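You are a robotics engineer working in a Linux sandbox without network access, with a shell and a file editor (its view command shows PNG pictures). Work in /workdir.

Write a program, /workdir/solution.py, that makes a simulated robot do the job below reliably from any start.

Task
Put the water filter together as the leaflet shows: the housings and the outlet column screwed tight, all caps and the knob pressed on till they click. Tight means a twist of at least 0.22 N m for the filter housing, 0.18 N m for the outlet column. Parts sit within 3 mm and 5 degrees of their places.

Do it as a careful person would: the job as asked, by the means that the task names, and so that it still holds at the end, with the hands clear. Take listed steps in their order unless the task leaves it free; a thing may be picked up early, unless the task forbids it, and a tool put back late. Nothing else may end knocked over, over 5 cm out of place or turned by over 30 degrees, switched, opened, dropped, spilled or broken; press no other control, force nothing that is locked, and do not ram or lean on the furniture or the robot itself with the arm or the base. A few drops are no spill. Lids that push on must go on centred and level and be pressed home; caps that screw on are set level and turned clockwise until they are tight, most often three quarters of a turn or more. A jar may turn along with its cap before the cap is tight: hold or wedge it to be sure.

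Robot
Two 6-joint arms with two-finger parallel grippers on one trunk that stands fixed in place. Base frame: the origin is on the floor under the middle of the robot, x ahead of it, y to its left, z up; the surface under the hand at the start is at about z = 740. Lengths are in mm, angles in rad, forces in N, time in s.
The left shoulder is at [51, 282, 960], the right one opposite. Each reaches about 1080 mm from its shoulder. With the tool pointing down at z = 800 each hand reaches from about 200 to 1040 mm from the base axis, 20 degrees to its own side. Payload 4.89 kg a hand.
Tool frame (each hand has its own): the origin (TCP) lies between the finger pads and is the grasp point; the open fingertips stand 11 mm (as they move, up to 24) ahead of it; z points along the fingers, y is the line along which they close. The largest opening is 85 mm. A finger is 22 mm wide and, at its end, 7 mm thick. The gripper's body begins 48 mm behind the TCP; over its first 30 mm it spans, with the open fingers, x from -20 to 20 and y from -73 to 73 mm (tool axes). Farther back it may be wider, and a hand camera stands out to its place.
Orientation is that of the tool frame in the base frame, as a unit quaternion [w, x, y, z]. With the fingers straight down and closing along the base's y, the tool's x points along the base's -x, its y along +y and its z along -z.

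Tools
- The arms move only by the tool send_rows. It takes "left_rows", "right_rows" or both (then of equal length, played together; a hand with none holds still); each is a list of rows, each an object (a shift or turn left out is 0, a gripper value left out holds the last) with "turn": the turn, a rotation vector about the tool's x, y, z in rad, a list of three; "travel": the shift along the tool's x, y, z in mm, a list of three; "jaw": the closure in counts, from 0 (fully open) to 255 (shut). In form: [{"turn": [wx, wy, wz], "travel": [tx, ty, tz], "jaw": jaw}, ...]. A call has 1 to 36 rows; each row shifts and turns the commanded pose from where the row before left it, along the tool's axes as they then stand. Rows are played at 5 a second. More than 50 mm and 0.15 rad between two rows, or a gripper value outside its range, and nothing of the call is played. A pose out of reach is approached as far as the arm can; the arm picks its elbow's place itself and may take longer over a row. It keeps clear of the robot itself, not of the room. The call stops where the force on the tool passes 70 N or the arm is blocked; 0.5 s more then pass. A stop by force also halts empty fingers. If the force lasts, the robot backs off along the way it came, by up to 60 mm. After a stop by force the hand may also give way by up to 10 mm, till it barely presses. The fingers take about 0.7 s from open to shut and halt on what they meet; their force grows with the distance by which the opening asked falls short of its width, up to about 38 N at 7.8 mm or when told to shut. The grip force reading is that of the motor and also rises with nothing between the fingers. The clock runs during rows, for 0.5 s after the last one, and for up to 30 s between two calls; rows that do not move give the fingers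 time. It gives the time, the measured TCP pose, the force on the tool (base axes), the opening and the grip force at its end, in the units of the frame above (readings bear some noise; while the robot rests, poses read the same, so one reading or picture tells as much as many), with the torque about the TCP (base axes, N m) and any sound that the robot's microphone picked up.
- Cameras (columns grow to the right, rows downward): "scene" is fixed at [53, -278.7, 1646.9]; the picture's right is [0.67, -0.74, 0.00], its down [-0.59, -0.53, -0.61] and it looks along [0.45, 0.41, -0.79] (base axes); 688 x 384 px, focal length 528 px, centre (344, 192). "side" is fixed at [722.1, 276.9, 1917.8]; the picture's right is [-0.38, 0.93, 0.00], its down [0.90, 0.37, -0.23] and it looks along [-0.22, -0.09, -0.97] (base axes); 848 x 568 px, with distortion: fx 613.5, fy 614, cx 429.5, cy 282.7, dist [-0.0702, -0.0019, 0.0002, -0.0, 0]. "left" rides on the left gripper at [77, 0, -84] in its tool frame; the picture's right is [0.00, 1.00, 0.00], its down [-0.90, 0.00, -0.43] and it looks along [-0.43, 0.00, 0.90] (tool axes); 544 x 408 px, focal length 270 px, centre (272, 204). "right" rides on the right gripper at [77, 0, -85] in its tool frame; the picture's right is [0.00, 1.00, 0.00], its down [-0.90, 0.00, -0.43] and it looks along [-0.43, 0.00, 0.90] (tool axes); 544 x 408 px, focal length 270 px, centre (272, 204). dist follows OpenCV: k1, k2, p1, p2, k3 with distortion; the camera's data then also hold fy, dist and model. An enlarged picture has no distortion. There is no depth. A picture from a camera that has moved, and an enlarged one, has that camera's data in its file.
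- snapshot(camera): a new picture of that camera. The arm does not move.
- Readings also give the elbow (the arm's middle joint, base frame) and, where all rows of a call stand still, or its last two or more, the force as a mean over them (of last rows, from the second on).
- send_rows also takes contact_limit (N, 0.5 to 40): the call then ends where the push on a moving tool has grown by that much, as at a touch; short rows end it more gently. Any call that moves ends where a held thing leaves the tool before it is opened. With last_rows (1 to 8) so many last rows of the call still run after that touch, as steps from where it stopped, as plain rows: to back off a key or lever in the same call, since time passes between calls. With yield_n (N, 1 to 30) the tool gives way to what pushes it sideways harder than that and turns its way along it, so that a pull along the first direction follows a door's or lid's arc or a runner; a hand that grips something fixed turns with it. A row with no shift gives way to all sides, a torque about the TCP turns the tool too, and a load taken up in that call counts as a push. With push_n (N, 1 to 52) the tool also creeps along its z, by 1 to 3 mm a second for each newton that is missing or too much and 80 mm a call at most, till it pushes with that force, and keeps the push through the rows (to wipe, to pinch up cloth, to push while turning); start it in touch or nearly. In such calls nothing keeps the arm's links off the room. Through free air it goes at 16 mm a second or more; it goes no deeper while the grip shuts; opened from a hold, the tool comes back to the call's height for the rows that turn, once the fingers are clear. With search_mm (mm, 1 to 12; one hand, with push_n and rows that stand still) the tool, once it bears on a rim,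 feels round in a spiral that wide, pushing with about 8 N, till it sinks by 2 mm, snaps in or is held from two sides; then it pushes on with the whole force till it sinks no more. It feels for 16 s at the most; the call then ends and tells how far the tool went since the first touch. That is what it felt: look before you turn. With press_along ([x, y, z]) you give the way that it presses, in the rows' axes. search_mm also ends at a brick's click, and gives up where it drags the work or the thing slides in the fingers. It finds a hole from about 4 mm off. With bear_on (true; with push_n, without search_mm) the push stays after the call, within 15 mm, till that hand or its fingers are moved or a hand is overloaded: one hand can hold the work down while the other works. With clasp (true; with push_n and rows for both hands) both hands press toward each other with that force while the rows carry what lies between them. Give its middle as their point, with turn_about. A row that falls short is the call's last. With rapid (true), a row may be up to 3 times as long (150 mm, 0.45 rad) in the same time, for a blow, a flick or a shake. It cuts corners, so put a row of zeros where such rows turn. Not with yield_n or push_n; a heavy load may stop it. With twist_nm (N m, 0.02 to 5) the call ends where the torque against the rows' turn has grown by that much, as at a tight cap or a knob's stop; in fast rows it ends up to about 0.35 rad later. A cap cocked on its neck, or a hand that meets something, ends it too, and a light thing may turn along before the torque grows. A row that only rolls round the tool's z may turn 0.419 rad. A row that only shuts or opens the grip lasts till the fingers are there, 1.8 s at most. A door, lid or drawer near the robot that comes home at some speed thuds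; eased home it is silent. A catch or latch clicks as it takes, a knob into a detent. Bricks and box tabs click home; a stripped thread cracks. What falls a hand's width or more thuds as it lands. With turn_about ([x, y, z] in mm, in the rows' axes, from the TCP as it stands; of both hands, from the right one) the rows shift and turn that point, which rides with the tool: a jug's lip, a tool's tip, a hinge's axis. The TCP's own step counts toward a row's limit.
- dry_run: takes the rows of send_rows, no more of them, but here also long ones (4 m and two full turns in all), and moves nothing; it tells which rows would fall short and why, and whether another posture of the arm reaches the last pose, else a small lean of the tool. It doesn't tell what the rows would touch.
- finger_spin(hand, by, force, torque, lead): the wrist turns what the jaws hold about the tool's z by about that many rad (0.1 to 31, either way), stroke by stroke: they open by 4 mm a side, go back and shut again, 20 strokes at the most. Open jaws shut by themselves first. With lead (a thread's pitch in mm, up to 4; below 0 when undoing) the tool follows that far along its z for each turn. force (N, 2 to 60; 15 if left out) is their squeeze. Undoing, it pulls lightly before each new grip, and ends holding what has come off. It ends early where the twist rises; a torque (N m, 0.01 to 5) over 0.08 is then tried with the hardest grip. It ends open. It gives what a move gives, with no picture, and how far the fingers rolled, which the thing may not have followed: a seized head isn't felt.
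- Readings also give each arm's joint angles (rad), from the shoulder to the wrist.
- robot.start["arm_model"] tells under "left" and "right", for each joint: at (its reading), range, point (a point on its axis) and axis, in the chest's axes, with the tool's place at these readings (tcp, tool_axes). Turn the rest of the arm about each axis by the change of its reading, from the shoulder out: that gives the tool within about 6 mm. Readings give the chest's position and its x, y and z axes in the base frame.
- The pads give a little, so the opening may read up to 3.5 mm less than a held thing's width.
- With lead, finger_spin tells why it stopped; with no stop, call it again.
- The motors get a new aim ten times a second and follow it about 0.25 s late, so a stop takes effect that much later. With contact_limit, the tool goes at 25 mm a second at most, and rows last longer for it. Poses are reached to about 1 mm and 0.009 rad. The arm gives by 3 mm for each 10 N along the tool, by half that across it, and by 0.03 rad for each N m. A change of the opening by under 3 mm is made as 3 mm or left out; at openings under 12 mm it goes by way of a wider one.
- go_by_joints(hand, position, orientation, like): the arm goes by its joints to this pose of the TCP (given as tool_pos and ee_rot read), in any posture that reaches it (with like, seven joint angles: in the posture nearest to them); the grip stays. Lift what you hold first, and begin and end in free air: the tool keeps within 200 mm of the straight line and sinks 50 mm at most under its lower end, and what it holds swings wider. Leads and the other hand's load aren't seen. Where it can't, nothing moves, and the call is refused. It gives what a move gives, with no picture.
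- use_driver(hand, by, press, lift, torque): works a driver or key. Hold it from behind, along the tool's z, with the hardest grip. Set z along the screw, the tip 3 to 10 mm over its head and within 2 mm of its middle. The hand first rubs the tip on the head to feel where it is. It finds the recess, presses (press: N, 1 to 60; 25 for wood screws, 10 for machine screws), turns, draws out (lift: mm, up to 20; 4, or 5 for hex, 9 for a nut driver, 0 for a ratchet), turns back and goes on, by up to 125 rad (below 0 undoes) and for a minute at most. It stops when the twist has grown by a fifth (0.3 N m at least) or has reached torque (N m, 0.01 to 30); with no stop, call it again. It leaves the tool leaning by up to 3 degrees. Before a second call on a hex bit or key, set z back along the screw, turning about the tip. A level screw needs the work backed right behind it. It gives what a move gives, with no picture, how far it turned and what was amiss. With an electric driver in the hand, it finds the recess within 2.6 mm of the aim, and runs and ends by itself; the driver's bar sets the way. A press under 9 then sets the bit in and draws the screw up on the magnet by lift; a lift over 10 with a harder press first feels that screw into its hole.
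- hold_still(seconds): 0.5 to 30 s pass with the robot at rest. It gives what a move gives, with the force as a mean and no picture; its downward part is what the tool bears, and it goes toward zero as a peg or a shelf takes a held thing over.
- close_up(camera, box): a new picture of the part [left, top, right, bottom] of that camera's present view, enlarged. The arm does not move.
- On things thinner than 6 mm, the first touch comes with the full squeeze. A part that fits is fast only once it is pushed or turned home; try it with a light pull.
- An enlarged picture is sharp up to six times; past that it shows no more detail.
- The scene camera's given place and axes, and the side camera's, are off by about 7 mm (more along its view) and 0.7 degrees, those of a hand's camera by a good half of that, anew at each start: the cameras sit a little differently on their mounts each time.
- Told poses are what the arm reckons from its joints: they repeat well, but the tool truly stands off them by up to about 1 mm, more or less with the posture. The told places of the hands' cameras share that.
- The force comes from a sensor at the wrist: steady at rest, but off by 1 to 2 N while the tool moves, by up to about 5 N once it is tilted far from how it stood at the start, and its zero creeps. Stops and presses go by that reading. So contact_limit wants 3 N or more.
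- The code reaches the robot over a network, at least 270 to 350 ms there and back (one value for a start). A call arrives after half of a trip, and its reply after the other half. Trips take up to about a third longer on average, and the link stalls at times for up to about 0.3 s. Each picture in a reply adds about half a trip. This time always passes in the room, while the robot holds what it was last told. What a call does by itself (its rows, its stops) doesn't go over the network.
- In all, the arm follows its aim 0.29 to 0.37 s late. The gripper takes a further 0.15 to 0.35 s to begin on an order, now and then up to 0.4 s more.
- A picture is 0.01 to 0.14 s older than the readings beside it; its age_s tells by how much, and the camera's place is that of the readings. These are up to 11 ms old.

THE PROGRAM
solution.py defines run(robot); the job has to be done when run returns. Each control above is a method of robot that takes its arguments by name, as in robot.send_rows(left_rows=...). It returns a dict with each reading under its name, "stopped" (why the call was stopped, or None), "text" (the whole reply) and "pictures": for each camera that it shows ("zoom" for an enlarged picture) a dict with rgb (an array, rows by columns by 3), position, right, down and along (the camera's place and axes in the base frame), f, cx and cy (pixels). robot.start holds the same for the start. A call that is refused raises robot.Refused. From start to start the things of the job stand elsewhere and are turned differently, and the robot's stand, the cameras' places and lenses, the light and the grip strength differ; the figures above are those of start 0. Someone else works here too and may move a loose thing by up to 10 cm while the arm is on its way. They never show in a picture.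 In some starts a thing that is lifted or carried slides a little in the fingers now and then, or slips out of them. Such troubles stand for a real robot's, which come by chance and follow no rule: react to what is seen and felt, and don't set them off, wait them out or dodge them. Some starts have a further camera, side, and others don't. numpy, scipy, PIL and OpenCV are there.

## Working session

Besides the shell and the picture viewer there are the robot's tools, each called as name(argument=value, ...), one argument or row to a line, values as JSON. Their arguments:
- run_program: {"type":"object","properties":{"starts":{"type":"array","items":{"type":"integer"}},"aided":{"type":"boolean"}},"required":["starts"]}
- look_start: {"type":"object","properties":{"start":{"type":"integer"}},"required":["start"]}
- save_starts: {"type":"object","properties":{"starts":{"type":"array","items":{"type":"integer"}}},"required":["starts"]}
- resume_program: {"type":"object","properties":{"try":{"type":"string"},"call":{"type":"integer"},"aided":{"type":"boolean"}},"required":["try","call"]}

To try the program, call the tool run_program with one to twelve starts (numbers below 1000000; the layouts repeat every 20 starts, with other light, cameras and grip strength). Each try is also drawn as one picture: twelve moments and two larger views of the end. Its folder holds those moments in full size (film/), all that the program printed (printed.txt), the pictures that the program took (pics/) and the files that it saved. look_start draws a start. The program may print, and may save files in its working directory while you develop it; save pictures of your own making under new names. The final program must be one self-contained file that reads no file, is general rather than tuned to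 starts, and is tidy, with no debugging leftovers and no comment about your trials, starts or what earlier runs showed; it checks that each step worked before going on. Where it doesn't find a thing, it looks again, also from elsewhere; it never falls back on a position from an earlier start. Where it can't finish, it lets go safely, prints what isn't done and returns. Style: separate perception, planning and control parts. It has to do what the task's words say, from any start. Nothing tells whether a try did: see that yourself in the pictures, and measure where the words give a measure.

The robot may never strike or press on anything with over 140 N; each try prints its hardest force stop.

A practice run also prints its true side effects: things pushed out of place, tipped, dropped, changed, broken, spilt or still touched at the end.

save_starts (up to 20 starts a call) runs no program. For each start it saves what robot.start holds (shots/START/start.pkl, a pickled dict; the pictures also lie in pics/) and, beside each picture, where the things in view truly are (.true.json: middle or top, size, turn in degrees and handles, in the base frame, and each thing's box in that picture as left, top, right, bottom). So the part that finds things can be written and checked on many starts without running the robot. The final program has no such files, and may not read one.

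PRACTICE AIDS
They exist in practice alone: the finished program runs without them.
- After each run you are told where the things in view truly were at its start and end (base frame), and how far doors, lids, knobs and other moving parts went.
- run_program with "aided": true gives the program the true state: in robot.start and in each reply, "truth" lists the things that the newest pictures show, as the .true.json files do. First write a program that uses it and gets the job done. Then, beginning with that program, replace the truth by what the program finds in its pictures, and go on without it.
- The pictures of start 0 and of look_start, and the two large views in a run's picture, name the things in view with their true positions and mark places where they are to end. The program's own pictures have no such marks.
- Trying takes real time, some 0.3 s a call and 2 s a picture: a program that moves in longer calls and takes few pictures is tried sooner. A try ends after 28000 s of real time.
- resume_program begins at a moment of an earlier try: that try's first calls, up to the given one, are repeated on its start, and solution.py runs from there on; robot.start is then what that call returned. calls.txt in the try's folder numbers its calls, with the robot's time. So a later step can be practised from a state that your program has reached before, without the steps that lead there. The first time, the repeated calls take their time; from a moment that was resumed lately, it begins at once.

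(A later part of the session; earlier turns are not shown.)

View /workdir/pics/m.png

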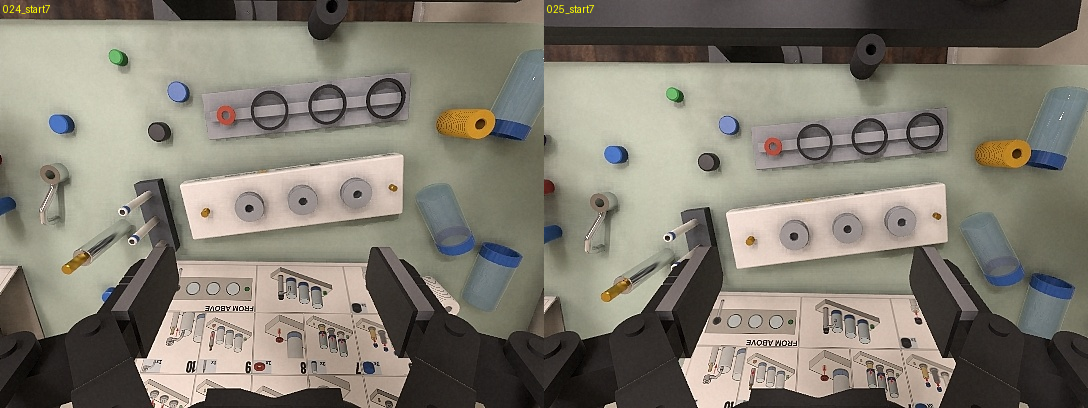

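```bash
cd /workdir && ls && wc -l src/*.py
```

```text
__pycache__
build.sh
dev
pics
runs
shots
solution.py
src
start0
truth.py
   101 src/00_head.py
   122 src/10_solids.py
   196 src/12_kit.py
    39 src/14_hand.py
   184 src/20_vision.py
    98 src/22_colour.py
   270 src/24_survey.py
   128 src/25_stray.py
    80 src/26_measure.py
    85 src/28_scene.py
    88 src/30_arm.py
   455 src/32_plan.py
   125 src/40_control.py
   498 src/50_job.py
    13 src/90_run.py
  2482 total
```

```bash
cd /workdir && cat src/50_job.py
```

```text
# ======================================================================================
# Control: the job
# ======================================================================================

NEAR_ROW, FAR_ROW = (380.0, 0.26), (600.0, 0.12)
MOST_ATTEMPTS = 12
SNAP_FORCE = 36.0
LEAST_SCORE, SURE_SCORE = 0.25, 0.45


def hands_by_side(point):
    return HANDS[::-1] if point[1] < -120 else HANDS


class Job:
    def __init__(self, robot):
        self.arms = {hand: Arm(robot, hand) for hand in HANDS}
        chest = Pose(np.array(robot.start["chest position"], float), np.array(robot.start["chest axes"], float).T)
        self.kinematics = {hand: Kinematics(robot.start["arm_model"][hand], chest) for hand in HANDS}
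        self.scene = self.planner = self.tone = self.busy = None
        self.last_seen, self.mistaken = {}, []

    # ---- getting about ----

    def travel(self, arm, goal, opening=None, without=None):
        body = loaded_skin(*arm.load) if arm.load else hand_skin(round(max(arm.opening, opening or 0.0)))
        try:
            legs = self.planner.route(arm.hand, arm.aim, goal, body, without)
        except NoWay:
            legs = None
        if legs is None or not arm.follow(legs, opening):
            self.planner.shunned.append((arm.hand, goal))
            raise Setback(f"the {arm.hand} arm did not get there: {arm.stopped or 'the way is barred'}")

    def park(self, arm):
        self.travel(arm, self.planner.rest[arm.hand])

    def use(self, hand):
        """The arm of that hand, once the other is out of its way."""
        if self.busy not in (None, hand):
            self.park(self.arms[self.busy])
        self.busy = hand
        return self.arms[hand]

    # ---- finding things ----

    def overview(self):
        """Wide views of the whole table, from high over it."""
        def view_from(arm, row, y, roll=0.0):
            x, pitch = row
            arm.move(Pose(np.array([x, y, SURVEY_Z]), turn((roll, 0, 0)) @ tool_rotation(0, pitch)), 45.0)
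            return arm.look()

        left, right = self.arms.values()
        views = [view_from(right, row, y) for row, y in ((NEAR_ROW, -80), (FAR_ROW, -80), (FAR_ROW, -330), (NEAR_ROW, -330))]
        inner = [view_from(left, row, 200) for row in (FAR_ROW, NEAR_ROW)]
        table = Survey(inner, {"left": table_tone(inner)}).table_top()
        y = min(480.0, table.at.p[1] + table.half[1] - 200)
        return views + inner + [view_from(left, row, y, 0.2) for row in (NEAR_ROW, FAR_ROW)]

    def calibration_views(self, arm):
        """Close views of the boss nearest to the arm, with the wrist turned, from two heights."""
        shoulder = self.kinematics[arm.hand].points[0]
        bosses = [self.scene.base.to_world((x, 0, BOSS_TOP)) for x in BOSS_X]
        boss = bosses[1] if arm.hand == "left" else min(bosses, key=lambda p: flat_distance(p, shoulder))
        stations = []
        for heights, yaws in (((960, 930), (-1.5, 0, 1.5)), ((860, 885, 905), (1.5, 0, -1.5))):
            options = [[Pose(at_height(boss, z), tool_rotation(yaw)) for yaw in yaws] for z in heights]
            options = [[pose for pose, room in zip(poses, self.planner.clearance(arm.hand, poses, hand_skin(85))[0])
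                        if room > 12] for poses in options]
            views = []
            for pose in max(options, key=len):
                self.travel(arm, pose)
                views += [arm.look(boss, size) for size in ((72, 200) if pose.p[2] > 920 else (72,))]
            stations.append(views)
        return stations

    def survey(self):
        """Finds the table and the base, calibrates the cameras on the base, then finds the parts."""
        views = self.overview()
        self.tone = {hand: table_tone([view for view in views if view.hand == hand]) for hand in HANDS}
        survey = Survey(views, self.tone)
        table = survey.table_top()
        fit = survey.base(within(table, 0), BASE_MODEL)
        if fit is None or fit.support < LEAST_SUPPORT:
            raise NoWay("the filter's base is not to be seen")
        base = fit.pose
        survey.ignore(placed([SLAB], base))
        leaflets = survey.leaflets(table)
        self.scene = Scene(table, leaflets, base, survey.heights(table, leaflets + placed([SLAB], base)))
        self.planner, self.busy = Planner(self.scene, self.kinematics), "left"
        for hand in ("right", "left"):
            arm = self.use(hand)
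            own = [view for view in views if view.hand == hand]
            arm.correction, base = calibrate(self.calibration_views(arm) + [[view] for view in own], base)
            for view in own:
                view.pose = view.told @ arm.correction
        survey = Survey(views, self.tone)
        table = survey.table_top()
        survey.ignore(placed([SLAB], base))
        leaflets = survey.leaflets(table)
        parts, heights = survey.kit(table, base, leaflets)
        self.scene = self.planner.scene = Scene(table, leaflets, base, heights)
        self.scene.add_kit(parts, heights)

    def look_round(self, points):
        """Wide views of the table round the points, each by a hand that gets there."""
        views = []
        for point in points:
            for hand in hands_by_side(point):
                pose = self.planner.viewpoint(hand, point)
                if pose is not None:
                    views += self.look_from(hand, pose)
                    break
        return views

    def look_from(self, hand, pose, *zoom):
        """A list with the view from that tool pose; it is empty if the hand does not get there."""
        with contextlib.suppress(Setback):
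            arm = self.use(hand)
            self.travel(arm, pose, None if arm.load else FULL_OPENING)
            return [arm.look(*zoom)]
        return []

    def inspect(self, guess):
        """What close views from several sides make of a part that wide views have hinted at."""
        kind, (middle, size) = guess.kind, close_view(guess)
        options = [(hand, self.planner.standpoints(hand, middle)) for hand in hands_by_side(middle)]
        hand, poses = max(options, key=lambda option: len(option[1]))
        views = [view for pose in poses for view in self.look_from(hand, pose, middle, 1.3 * size + 30)]
        return Search(views, self.tone, kind, self.scene).made_out(guess) if views else guess

    def search(self, kind):
        """Looks for a part that is not where it was: first round that place, then all over the table."""
        near, table = self.last_seen.get(kind, self.scene.base.p), self.scene.table
        across = np.arange(self.scene.left_wall - 200, -450, -260)
        rounds = ([near + (dx, dy, 0) for dx, dy in ((70, 90), (-90, 0), (70, -90))],
                  [np.array([table.at.p[0] + dx, y, TABLE_Z]) for y in across for dx in (-170, 110)])
        views, found = [], []
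        for points, reach in zip(rounds, (260.0, 2000.0)):
            views += self.look_round(points)
            expected = within(table, -10) * ramp(np.linalg.norm(GRID - at_height(near, TABLE_Z), axis=2), reach + 60, reach)
            expected *= np.where(self.scene.relief.heights > 45, 0.5, 1.0)
            guesses = Search(views, self.tone, kind, self.scene).guesses(expected) if views else []
            for guess in [guess for guess in guesses if guess.score > 0.1 and self.doubts(guess) < 2][:3]:
                if not any(part.score > SURE_SCORE for part in found):
                    found.append(self.inspect(guess))
            if any(part.score > SURE_SCORE for part in found):
                break
        best = max(found, key=lambda part: part.score, default=None)
        if best and best.score > LEAST_SCORE:
            self.scene.loose.append(at_rest(best))

    def doubts(self, part):
        """How often such a part has been taken to be at that place and was not."""
        return sum(other.kind is part.kind and flat_distance(other.middle, part.middle) < 12 for other in self.mistaken)

    def sight(self, arm, part):
        """Measures a loose part from over it; one that is not there is struck off."""
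        kind = part.kind
        view = arm.look(*close_view(part))
        fit = fit_part(part, [view], 10.0, self.scene.things(part))
        if fit.support < LEAST_SUPPORT:
            self.scene.loose.remove(part)
            self.mistaken.append(part)
            self.last_seen[kind] = part.middle
            raise Setback(f"the {kind.name} is not where it was")
        part.pose = fit.pose
        if kind.socket and abs(part.pose.axis[2]) > 0.6:
            standing = part if part.pose.axis[2] > 0 else part.upended
            part.pose = (standing.upended if shows_socket(view, standing) else standing).pose

    def sight_load(self, arm):
        """Measures how the part lies in the fingers; tells whether it was made out."""
        kind = arm.load[0]
        if not self.grips(arm):
            raise Slip(f"the {kind.name} has slipped out")
        size = 150 if kind is SPOUT else math.hypot(2 * kind.radius, 0.7 * kind.height) + 22
        fit = fit_held(arm.look(arm.carried.middle, size), arm.pose, kind, arm.grasp)
        if fit.support >= LEAST_SUPPORT:
            arm.load = kind, fit.pose
        return fit.support >= LEAST_SUPPORT

    def sight_seated(self, arm, step):
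        """The pose of the step's part on its guide, or None if it is not there."""
        seat = seat_pose(self.scene.base, step, step.seat)
        self.hover_over(arm, Part(step.kind, seat.shifted(UP * (step.rest - step.seat))))
        fit = fit_seated(arm.look(*close_view(Part(step.kind, seat))), step.kind, seat, self.scene.things())
        return fit.pose if fit.support >= LEAST_SUPPORT else None

    def sight_guide(self, arm, step):
        """The base's pose as the guide of this step shows it; None if the guide is not where it was."""
        base, stack = self.scene.base, self.scene.assembly(step.x)
        view = arm.look(seat_pose(base, step, step.entry).p, 2 * step.guide.radius + 50)
        others = placed([piece for piece in self.scene.assembly() if all(piece is not own for own in stack)], base)
        whole, guide = fit_guide(view, base, stack, step.guide, others + arm.carried.pieces)
        if whole.support < LEAST_SUPPORT or flat_distance(whole.pose.p, base.p) > 5:
            return None
        self.scene.base = Pose(at_height(whole.pose.p, TABLE_Z), base.R)
        return Pose(at_height(guide.p, TABLE_Z), base.R)

    def find_base(self):
        """Looks for the base round where it was."""
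        near, views = self.scene.base.p, []
        allowed = np.linalg.norm(GRID - at_height(near, TABLE_Z), axis=2) < 220
        for offsets in (((40, 90), (40, -90)), ((-90, 0), (140, 0))):
            views += self.look_round([near + (dx, dy, 0) for dx, dy in offsets])
            fit = Survey(views, self.tone).base(allowed, self.scene.assembly()) if views else None
            if fit is not None and fit.support >= LEAST_SUPPORT:
                self.scene.base = Pose(at_height(fit.pose.p, TABLE_Z), fit.pose.R)
                return
        raise Setback("the filter's base is not to be seen")

    # ---- handling ----

    @staticmethod
    def grips(arm):
        return -4.5 < arm.opening - grip_width(*arm.load) < 3

    def roll_out(self, arm, nudge):
        """Rolls a part out of a tight place, each stroke ending before its top leaves the fingertips."""
        part, thought, rolled = nudge.part, nudge.part.middle, 0.0
        self.travel(arm, nudge.start.shifted(UP * RAISE), 50.0)
        self.sight(arm, part)
        arm.set_opening(0.0)
        start = nudge.start.shifted(nudge.way * (nudge.way @ (part.middle - thought)) + UP * 8)
        while rolled < ROLL:
            overlap = min(nudge.overlap + rolled, FINGER_WIDTH - 2)
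            arm.move(start.shifted(nudge.way * (nudge.overlap + rolled - overlap)), 15.0)
            if not arm.lower(12.0, 4.0, 2.0):
                break
            stroke = min(overlap - 1, ROLL - rolled + 0.1)
            arm.move(arm.aim.shifted(nudge.way * 2 * stroke), 3.0)
            arm.rise(8.0)
            rolled += stroke
        arm.rise(RAISE)
        self.scene.loose.remove(part)
        self.last_seen[part.kind] = part.middle + nudge.way * rolled

    def take(self, arm, transfer):
        """Picks the part up; tells False if it stands so far from where it was thought that a new plan is needed."""
        part, kind, rise = transfer.part, transfer.part.kind, approach_rise(transfer.part)
        self.travel(arm, transfer.pick.shifted(UP * rise), transfer.opening)
        self.sight(arm, part)
        pick = min(tools_for(kind, part.pose, transfer.hold), key=lambda tool: angle_between(tool, transfer.pick), default=None)
        if pick is None or flat_distance(pick.p, transfer.pick.p) > 6 or angle_between(pick, transfer.pick) > 0.3:
            return False
        arm.move(pick.shifted(UP * rise))
        if arm.lower(rise, 10.0, 5.0) and arm.pose.p[2] > pick.p[2] + 2.5:
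            arm.rise(rise)
            self.planner.shunned.append((arm.hand, pick))
            raise Setback(f"the fingers met something on the way to the {kind.name}")
        arm.settle(pick, 0.7 if kind.holder else 1.3)
        off = arm.pose.inverse() @ pick
        arm.grasp = Pose(off.p * (1, 0, 1), turn(turn_of(off.R) * (0, 1, 0))) @ transfer.hold
        arm.set_opening(kind.width - kind.squash if kind.squash else 0.0)
        arm.load, arm.heard = (kind, arm.grasp), ""
        if not self.grips(arm):
            arm.load = None
            arm.set_opening(transfer.opening)
            arm.rise(rise)
            raise Setback(f"the fingers missed the {kind.name}")
        self.scene.loose.remove(part)
        self.mistaken = [other for other in self.mistaken if other.kind is not kind]
        self.last_seen[kind] = part.middle
        arm.rise(RAISE)
        return True

    def carry(self, arm, goal):
        """Takes the held part there, and keeps in mind where it would have fallen."""
        kind, hold = arm.load
        start = arm.carried.middle
        try:
            self.travel(arm, goal)
        finally:
            end = Part(kind, arm.pose @ hold).middle
            self.last_seen[kind] = end if arm.stopped else (start + end) / 2

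    def release(self, arm, spare=11.0):
        width, arm.load = grip_width(*arm.load), None
        arm.set_opening(width + spare)

    def hover_over(self, arm, part):
        """Brings the open hand over a part that it has let go of; tells how far over its grasp it then is."""
        tool = min(tools_for(part.kind, part.pose, arm.grasp), key=lambda option: angle_between(option, arm.aim))
        self.travel(arm, tool.shifted(UP * approach_rise(part)), max(part.kind.width + 14, 36.0))
        return approach_rise(part)

    def put_down(self, arm, place, anyhow=False):
        """Stands or lays the held part on the table at a planned tool pose; anyhow, on whatever is there."""
        kind, planned = arm.load
        goal = place @ planned
        self.carry(arm, place.shifted(UP * RAISE))
        self.sight_load(arm)
        hold = arm.load[1]
        rotation = turn_onto(place.R @ hold.axis, goal.axis) @ place.R
        place = Pose(goal.p - rotation @ hold.p, rotation)
        self.last_seen[kind] = goal.p
        arm.move(place.shifted(UP * RAISE))
        arm.lower(RAISE - 10, 8.0, 5.0) or arm.lower(15.0, 5.0, 2.5)
        part = arm.carried
        if part.level > 8 and not anyhow:
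            self.planner.shunned_spots.append(part.middle)
            arm.rise(RAISE)
            raise Setback(f"something is in the way of the {kind.name}")
        self.release(arm, 16.0)
        self.scene.loose.append(Part(kind, Pose(at_height(part.pose.p, goal.p[2]), goal.R)))
        arm.rise(RAISE + 20)

    def insert(self, arm, step, base):
        """Brings the held part onto its guide and down as far as it goes lightly; tells whether it went on.

        A seal is held by its wall, so it goes no farther than to where the inner finger is just over the boss.
        """
        kind, hold = arm.load
        seat = seat_pose(base, step, step.entry + 4)
        rotation = seat.R @ hold.R.T if kind is SPOUT else turn_onto(arm.aim.R @ hold.axis, UP) @ arm.aim.R
        start, way = Pose(seat.p - rotation @ hold.p, rotation), step.entry + 4 - step.rest + 3
        if kind is SEAL:
            start, way = start.shifted(UP * (step.entry + 6 - fingertip_height(start, kind))), 5.2
        arm.move(Pose(at_height(start.p, arm.aim.p[2]), rotation))
        if not arm.lower(arm.aim.p[2] - start.p[2], 8.0, 5.0):
            arm.settle(start, 0.35, hold.p)
            arm.lower(way + arm.pose.p[2] - start.p[2], pace=2.0 if kind is SEAL else 3.0)
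        if kind is SEAL:
            return fingertip_height(arm.pose, kind) < step.entry + 3.5
        depth = min((step.entry - step.rest) / 2, 6.0)
        if step.entry - depth < self.foot(arm) < step.entry + 2.5 and not kind.is_ring:
            arm.push(10.0, 1.0, search_mm=3)
        elif step.fixing == "slide" and self.foot(arm) > step.seat + 2:
            arm.push(14.0, 1.0 + (self.foot(arm) - step.seat) / 14)
        return self.foot(arm) < (step.seat + 8 if step.fixing == "slide" else step.entry - depth)

    @staticmethod
    def foot(arm):
        return arm.carried.pose.p[2] - TABLE_Z

    def press(self, arm, step, force, side=0.0):
        """Presses on the part's top with the shut fingertips; tells how far over its seat it then stands."""
        touch = self.planner.touch(arm.hand, step, arm.aim, side)
        self.travel(arm, touch.shifted(UP * 30), 0.0)
        arm.settle(touch.shifted(UP * 30), 0.6 if step.is_pierced else 2.0)
        if arm.lower(36.0, 5.0) and force:
            arm.push(force, 2.0)
            arm.rise(6.0)
            arm.lower(16.0, 5.0, 2.0)
        height = arm.pose.p[2] - touch.p[2]
        arm.rise(30.0)
        return height

    def mount(self, arm, step):
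        """Brings the held part onto its guide."""
        for _ in range(4):
            cost, place = self.planner.best_mount(arm.hand, step, arm.load[1], None)
            if not np.isfinite(cost):
                break
            hover = place.shifted(UP * hover_rise(step, arm.load[1], self.planner.stack_top(step)))
            self.carry(arm, hover)
            if not self.sight_load(arm) or step.fixing == "screw" and not along_tool(arm.load[1]):
                raise Setback(f"the {step.kind.name} has slid in the fingers")
            base = self.sight_guide(arm, step)
            self.last_seen[step.kind] = arm.carried.middle
            if base is None:
                self.find_base()
                self.use(arm.hand)
                continue
            try:
                if self.insert(arm, step, base):
                    return
            except Slip:
                arm.move(Pose(at_height(arm.aim.p, hover.p[2]), arm.aim.R))
                return
            arm.move(Pose(at_height(arm.aim.p, hover.p[2]), arm.aim.R), 15.0)
        raise Setback(f"the {step.kind.name} does not go on")

    # ---- fixing a part that is on its guide; each tells False if the part is not there after all ----

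    def snap(self, arm, step):
        """Presses a cap on till it clicks."""
        if arm.load:
            arm.push(SNAP_FORCE, 2.4)
            self.release(arm)
            arm.rise(RAISE)
        height = self.press(arm, step, 0.0 if "snap" in arm.heard else 45.0)
        if height > 2.0:
            arm.heard = ""
            raise Setback(f"the {step.kind.name} is not home")
        return height > -2.5

    def screw(self, arm, step):
        """Turns the part on its thread until it is tight; one that binds early is undone and taken off."""
        kind, turns = step.kind, (step.rest - step.seat + 1) / step.lead * 2 * math.pi
        if not arm.load:
            pose = self.sight_seated(arm, step)
            if pose is None:
                return False
            arm.lower(self.hover_over(arm, Part(kind, pose)), 10.0, 5.0)
        arm.load = None
        tight = any(arm.spin(by, step.lead, step.torque) for by in (min(turns, 30.0), 5.0, 5.0, 5.0))
        arm.rise(RAISE)
        height = self.press(arm, step, 0.0)
        if tight and height > 2.5:
            stuck = Part(kind, seat_pose(self.scene.base, step, step.seat + height))
            arm.lower(self.hover_over(arm, stuck), 10.0, 5.0)
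            arm.spin(-min(turns, 30.0), -step.lead, 1.5 * step.torque)
            arm.set_opening(0.0)
            arm.load = kind, arm.grasp
            arm.rise(self.planner.stack_top(step) + 22 - self.foot(arm), 10.0)
            self.recover()
            return False
        if not tight and height > -2.5:
            raise Setback(f"the {kind.name} is not tight")
        return tight

    def let_go(self, arm, step):
        """Lets a part slide or drop to its seat, and presses it down where it stays high."""
        kind, seat = step.kind, seat_pose(self.scene.base, step, step.seat)
        if arm.load:
            self.release(arm, 8.0 if kind.aside else 11.0)
            arm.rise(RAISE)
        pose = self.sight_seated(arm, step)
        if pose is None:
            return False
        if pose.p[2] > seat.p[2] + 2.4 or pose.lean > 0.065:
            height = self.press(arm, step, 14.0, yaw_of(-pose.R[:, 0] if kind is SPOUT else -pose.axis))
            if height > 2.0:
                raise Setback(f"the {kind.name} is not home")
            if height < -2.5:
                return False
        askew = wrap(yaw_of(seat.R[:, 0]) - yaw_of(pose.R[:, 0]))
        if kind is SPOUT and abs(askew) > 0.04:
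            arm.lower(self.hover_over(arm, Part(kind, Pose(seat.p, turn(-UP * askew) @ seat.R))), 10.0, 5.0)
            arm.set_opening(0.0)
            arm.move(seat @ arm.grasp.inverse())
            arm.set_opening(kind.width + 11)
            arm.rise(RAISE)
            raise Setback("the spout stood askew")
        return True

    # ---- the steps ----

    def recover(self):
        """Leaves the hand empty: a part that is still held is stood on a free spot."""
        arm = self.arms[self.busy]
        for anyhow in (False, False, True):
            if arm.load and self.grips(arm):
                with contextlib.suppress(Setback):
                    self.sight_load(arm)
                    self.put_down(arm, self.planner.setting_down(arm.hand, *arm.load, arm.pose.p), anyhow)
        if arm.load:
            self.release(arm)

    def fetch(self, step):
        """Takes a part one transfer on; tells whether it is then on its guide."""
        if not self.scene.loose_of(step.kind):
            raise NoWay(f"the {step.kind.name} is not to be seen")
        move = self.planner.next_move(step, self.busy)
        arm = self.use(move.hand)
        if isinstance(move, Nudge):
            self.roll_out(arm, move)
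        elif self.take(arm, move):
            if not move.staged:
                self.mount(arm, step)
                return True
            self.put_down(arm, move.place)
        return False

    def do(self, step):
        fix = {"snap": self.snap, "screw": self.screw}.get(step.fixing, self.let_go)
        on_guide, self.planner.shunned = False, []
        for _ in range(MOST_ATTEMPTS):
            try:
                if not on_guide and self.scene.lacks(step.kind):
                    self.search(step.kind)
                if ring := self.scene.lies_seated(step):
                    self.scene.loose.remove(ring)
                    break
                on_guide = on_guide or self.fetch(step)
                on_guide = on_guide and fix(self.arms[self.busy], step)
                if on_guide:
                    break
            except Setback as setback:
                print(f"Trying again: {setback}.")
                if not on_guide:
                    self.recover()
        else:
            raise NoWay(f"the {step.kind.name} could not be fitted")
        self.scene.fitted.append(Part(step.kind, seat_pose(Pose(np.zeros(3)), step, step.seat)))

    def withdraw(self):
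        """Lets go of what is held and takes the hand clear of the work."""
        if self.planner is not None:
            with contextlib.suppress(Setback, NoWay):
                self.recover()
            with contextlib.suppress(Setback, NoWay):
                self.park(self.arms[self.busy])
```

```bash
cd /workdir && cat src/40_control.py
```

```text
# ======================================================================================
# Control: one arm
# ======================================================================================

MOST_ROWS = 36
STILL = {"travel": [0.0, 0.0, 0.0]}


class Setback(Exception):
    """Something went otherwise than planned; the step can be tried again."""


class Slip(Setback):
    """The held part has left the fingers."""


class Arm:
    """Moves one hand. aim is the pose last commanded, pose the one measured.

    load is (kind, hold), the hold being the part's pose in the tool's frame; grasp is the hold as it was taken.
    """

    def __init__(self, robot, hand):
        self.robot, self.hand = robot, hand
        self.correction, self.load, self.grasp, self.heard = Pose(np.zeros(3)), None, None, ""
        self.note(robot.start)
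        self.aim, self.asked_opening = self.pose, self.opening

    def note(self, reply):
        w, x, y, z = reply[f"{self.hand}_ee_rot"]
        self.pose = Pose(np.array(reply[f"{self.hand}_tool_pos"], float), Rotation.from_quat([x, y, z, w]).as_matrix())
        self.opening, self.grip = reply[f"{self.hand}_opening"], reply[f"{self.hand}_grasp_force"]
        self.stopped = reply["stopped"]
        self.heard += str(reply.get("heard") or "")

    def jaw(self, opening):
        self.asked_opening = opening
        return round(255 * (1 - min(opening, FULL_OPENING) / FULL_OPENING))

    def play(self, rows, **options):
        for first in range(0, len(rows), MOST_ROWS):
            self.note(self.robot.send_rows(**{f"{self.hand}_rows": rows[first:first + MOST_ROWS]}, **options))
            if self.load and "left the tool" in (self.stopped or ""):
                kind, self.load, self.aim = self.load[0], None, self.pose
                raise Slip(f"the {kind.name} has slipped out")
            if self.stopped:
                break

    def follow(self, legs, opening=None, **options):
        """Goes along lists of poses, pausing between them; tells whether it got to the end."""
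        rows = []
        for leg in legs:
            if np.linalg.norm(leg[-1].p - self.aim.p) < 0.02 and np.allclose(leg[-1].R, self.aim.R, atol=2e-4):
                continue
            rows += [STILL] * bool(rows)
            for pose in leg:
                change, self.aim = self.aim.inverse() @ pose, pose
                rows.append({"travel": change.p.tolist(), "turn": turn_of(change.R).tolist()})
        if opening is not None and opening != self.asked_opening:
            rows = [dict((rows or [STILL])[0], jaw=self.jaw(opening))] + rows[1:]
        if not rows:
            return True
        self.play(rows, **options)
        error = self.aim.inverse() @ self.pose
        apart, twisted = np.linalg.norm(error.p), np.linalg.norm(turn_of(error.R))
        if self.stopped or apart > 2.5 or twisted > 0.03:
            self.aim = self.pose
        return not self.stopped and apart < 22 and twisted < 0.1

    def move(self, goal, pace=30.0):
        if not self.follow([sweep(self.aim, goal, step=pace)]):
            raise Setback(f"the {self.hand} arm was held up: {self.stopped or 'it fell short'}")

    def rise(self, by, pace=20.0):
        self.move(self.aim.shifted(UP * by), pace)

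    def lower(self, by, limit=7.0, pace=3.0):
        """Goes down gently until something is touched; tells whether that happened."""
        return not self.follow([sweep(self.aim, self.aim.shifted(-UP * by), step=pace)], contact_limit=limit)

    def settle(self, goal, within, point=np.zeros(3)):
        """Corrects the aim until a point of the tool's frame stands over where it does at the goal."""
        for _ in range(5):
            error, twist = goal.to_world(point) - self.pose.to_world(point), turn_of(goal.R @ self.pose.R.T)
            if math.hypot(*error[:2]) < within and abs(error[2]) < 1.5 and np.linalg.norm(twist) < 0.015:
                break
            gain = 0.7 if np.linalg.norm(error) < 1.5 else 1.0
            rotation = turn(0.8 * twist * (np.linalg.norm(twist) >= 0.012)) @ self.aim.R
            self.move(Pose(self.aim.to_world(point) + gain * error - rotation @ point, rotation))

    def push(self, force, seconds, **options):
        """Pushes straight down with that force."""
        self.play([STILL] * round(5 * seconds), push_n=force, press_along=(-self.aim.R[2]).tolist(), **options)
        self.aim = self.pose

    def set_opening(self, opening):
        self.play([{"jaw": self.jaw(opening)}])

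    def spin(self, by, lead, torque):
        """Screws in what the fingers are round; tells whether the twist rose to the torque."""
        self.note(self.robot.finger_spin(hand=self.hand, by=by, force=25, torque=torque, lead=lead))
        self.aim, self.asked_opening = self.pose, self.opening
        return "twist" in (self.stopped or "")

    def look(self, point=None, size=None):
        """A view from the hand's camera: the whole of it, or enlarged to size mm round a point."""
        if point is None:
            picture = self.robot.snapshot(camera=self.hand)["pictures"][self.hand]
        else:
            q = (self.pose @ CAMERA @ self.correction).to_local(point)
            half = PICTURE_SIZE / 2 * np.clip(LENS_F * size / q[2] / PICTURE_SIZE[1], 0.17, 1.0)
            middle = np.clip(PICTURE_SIZE / 2 + LENS_F * q[:2] / q[2], half, PICTURE_SIZE - half)
            box = np.r_[middle - half, middle + half].tolist()
            picture = self.robot.close_up(camera=self.hand, box=box)["pictures"]["zoom"]
        in_view = placed(hand_model(self.opening + 1)[:7], self.pose)
        if point is None and self.load:
            in_view += self.carried.pieces
        return View(picture, self.hand, self.correction, in_view)

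    @property
    def carried(self):
        kind, hold = self.load
        return Part(kind, self.pose @ hold)
```

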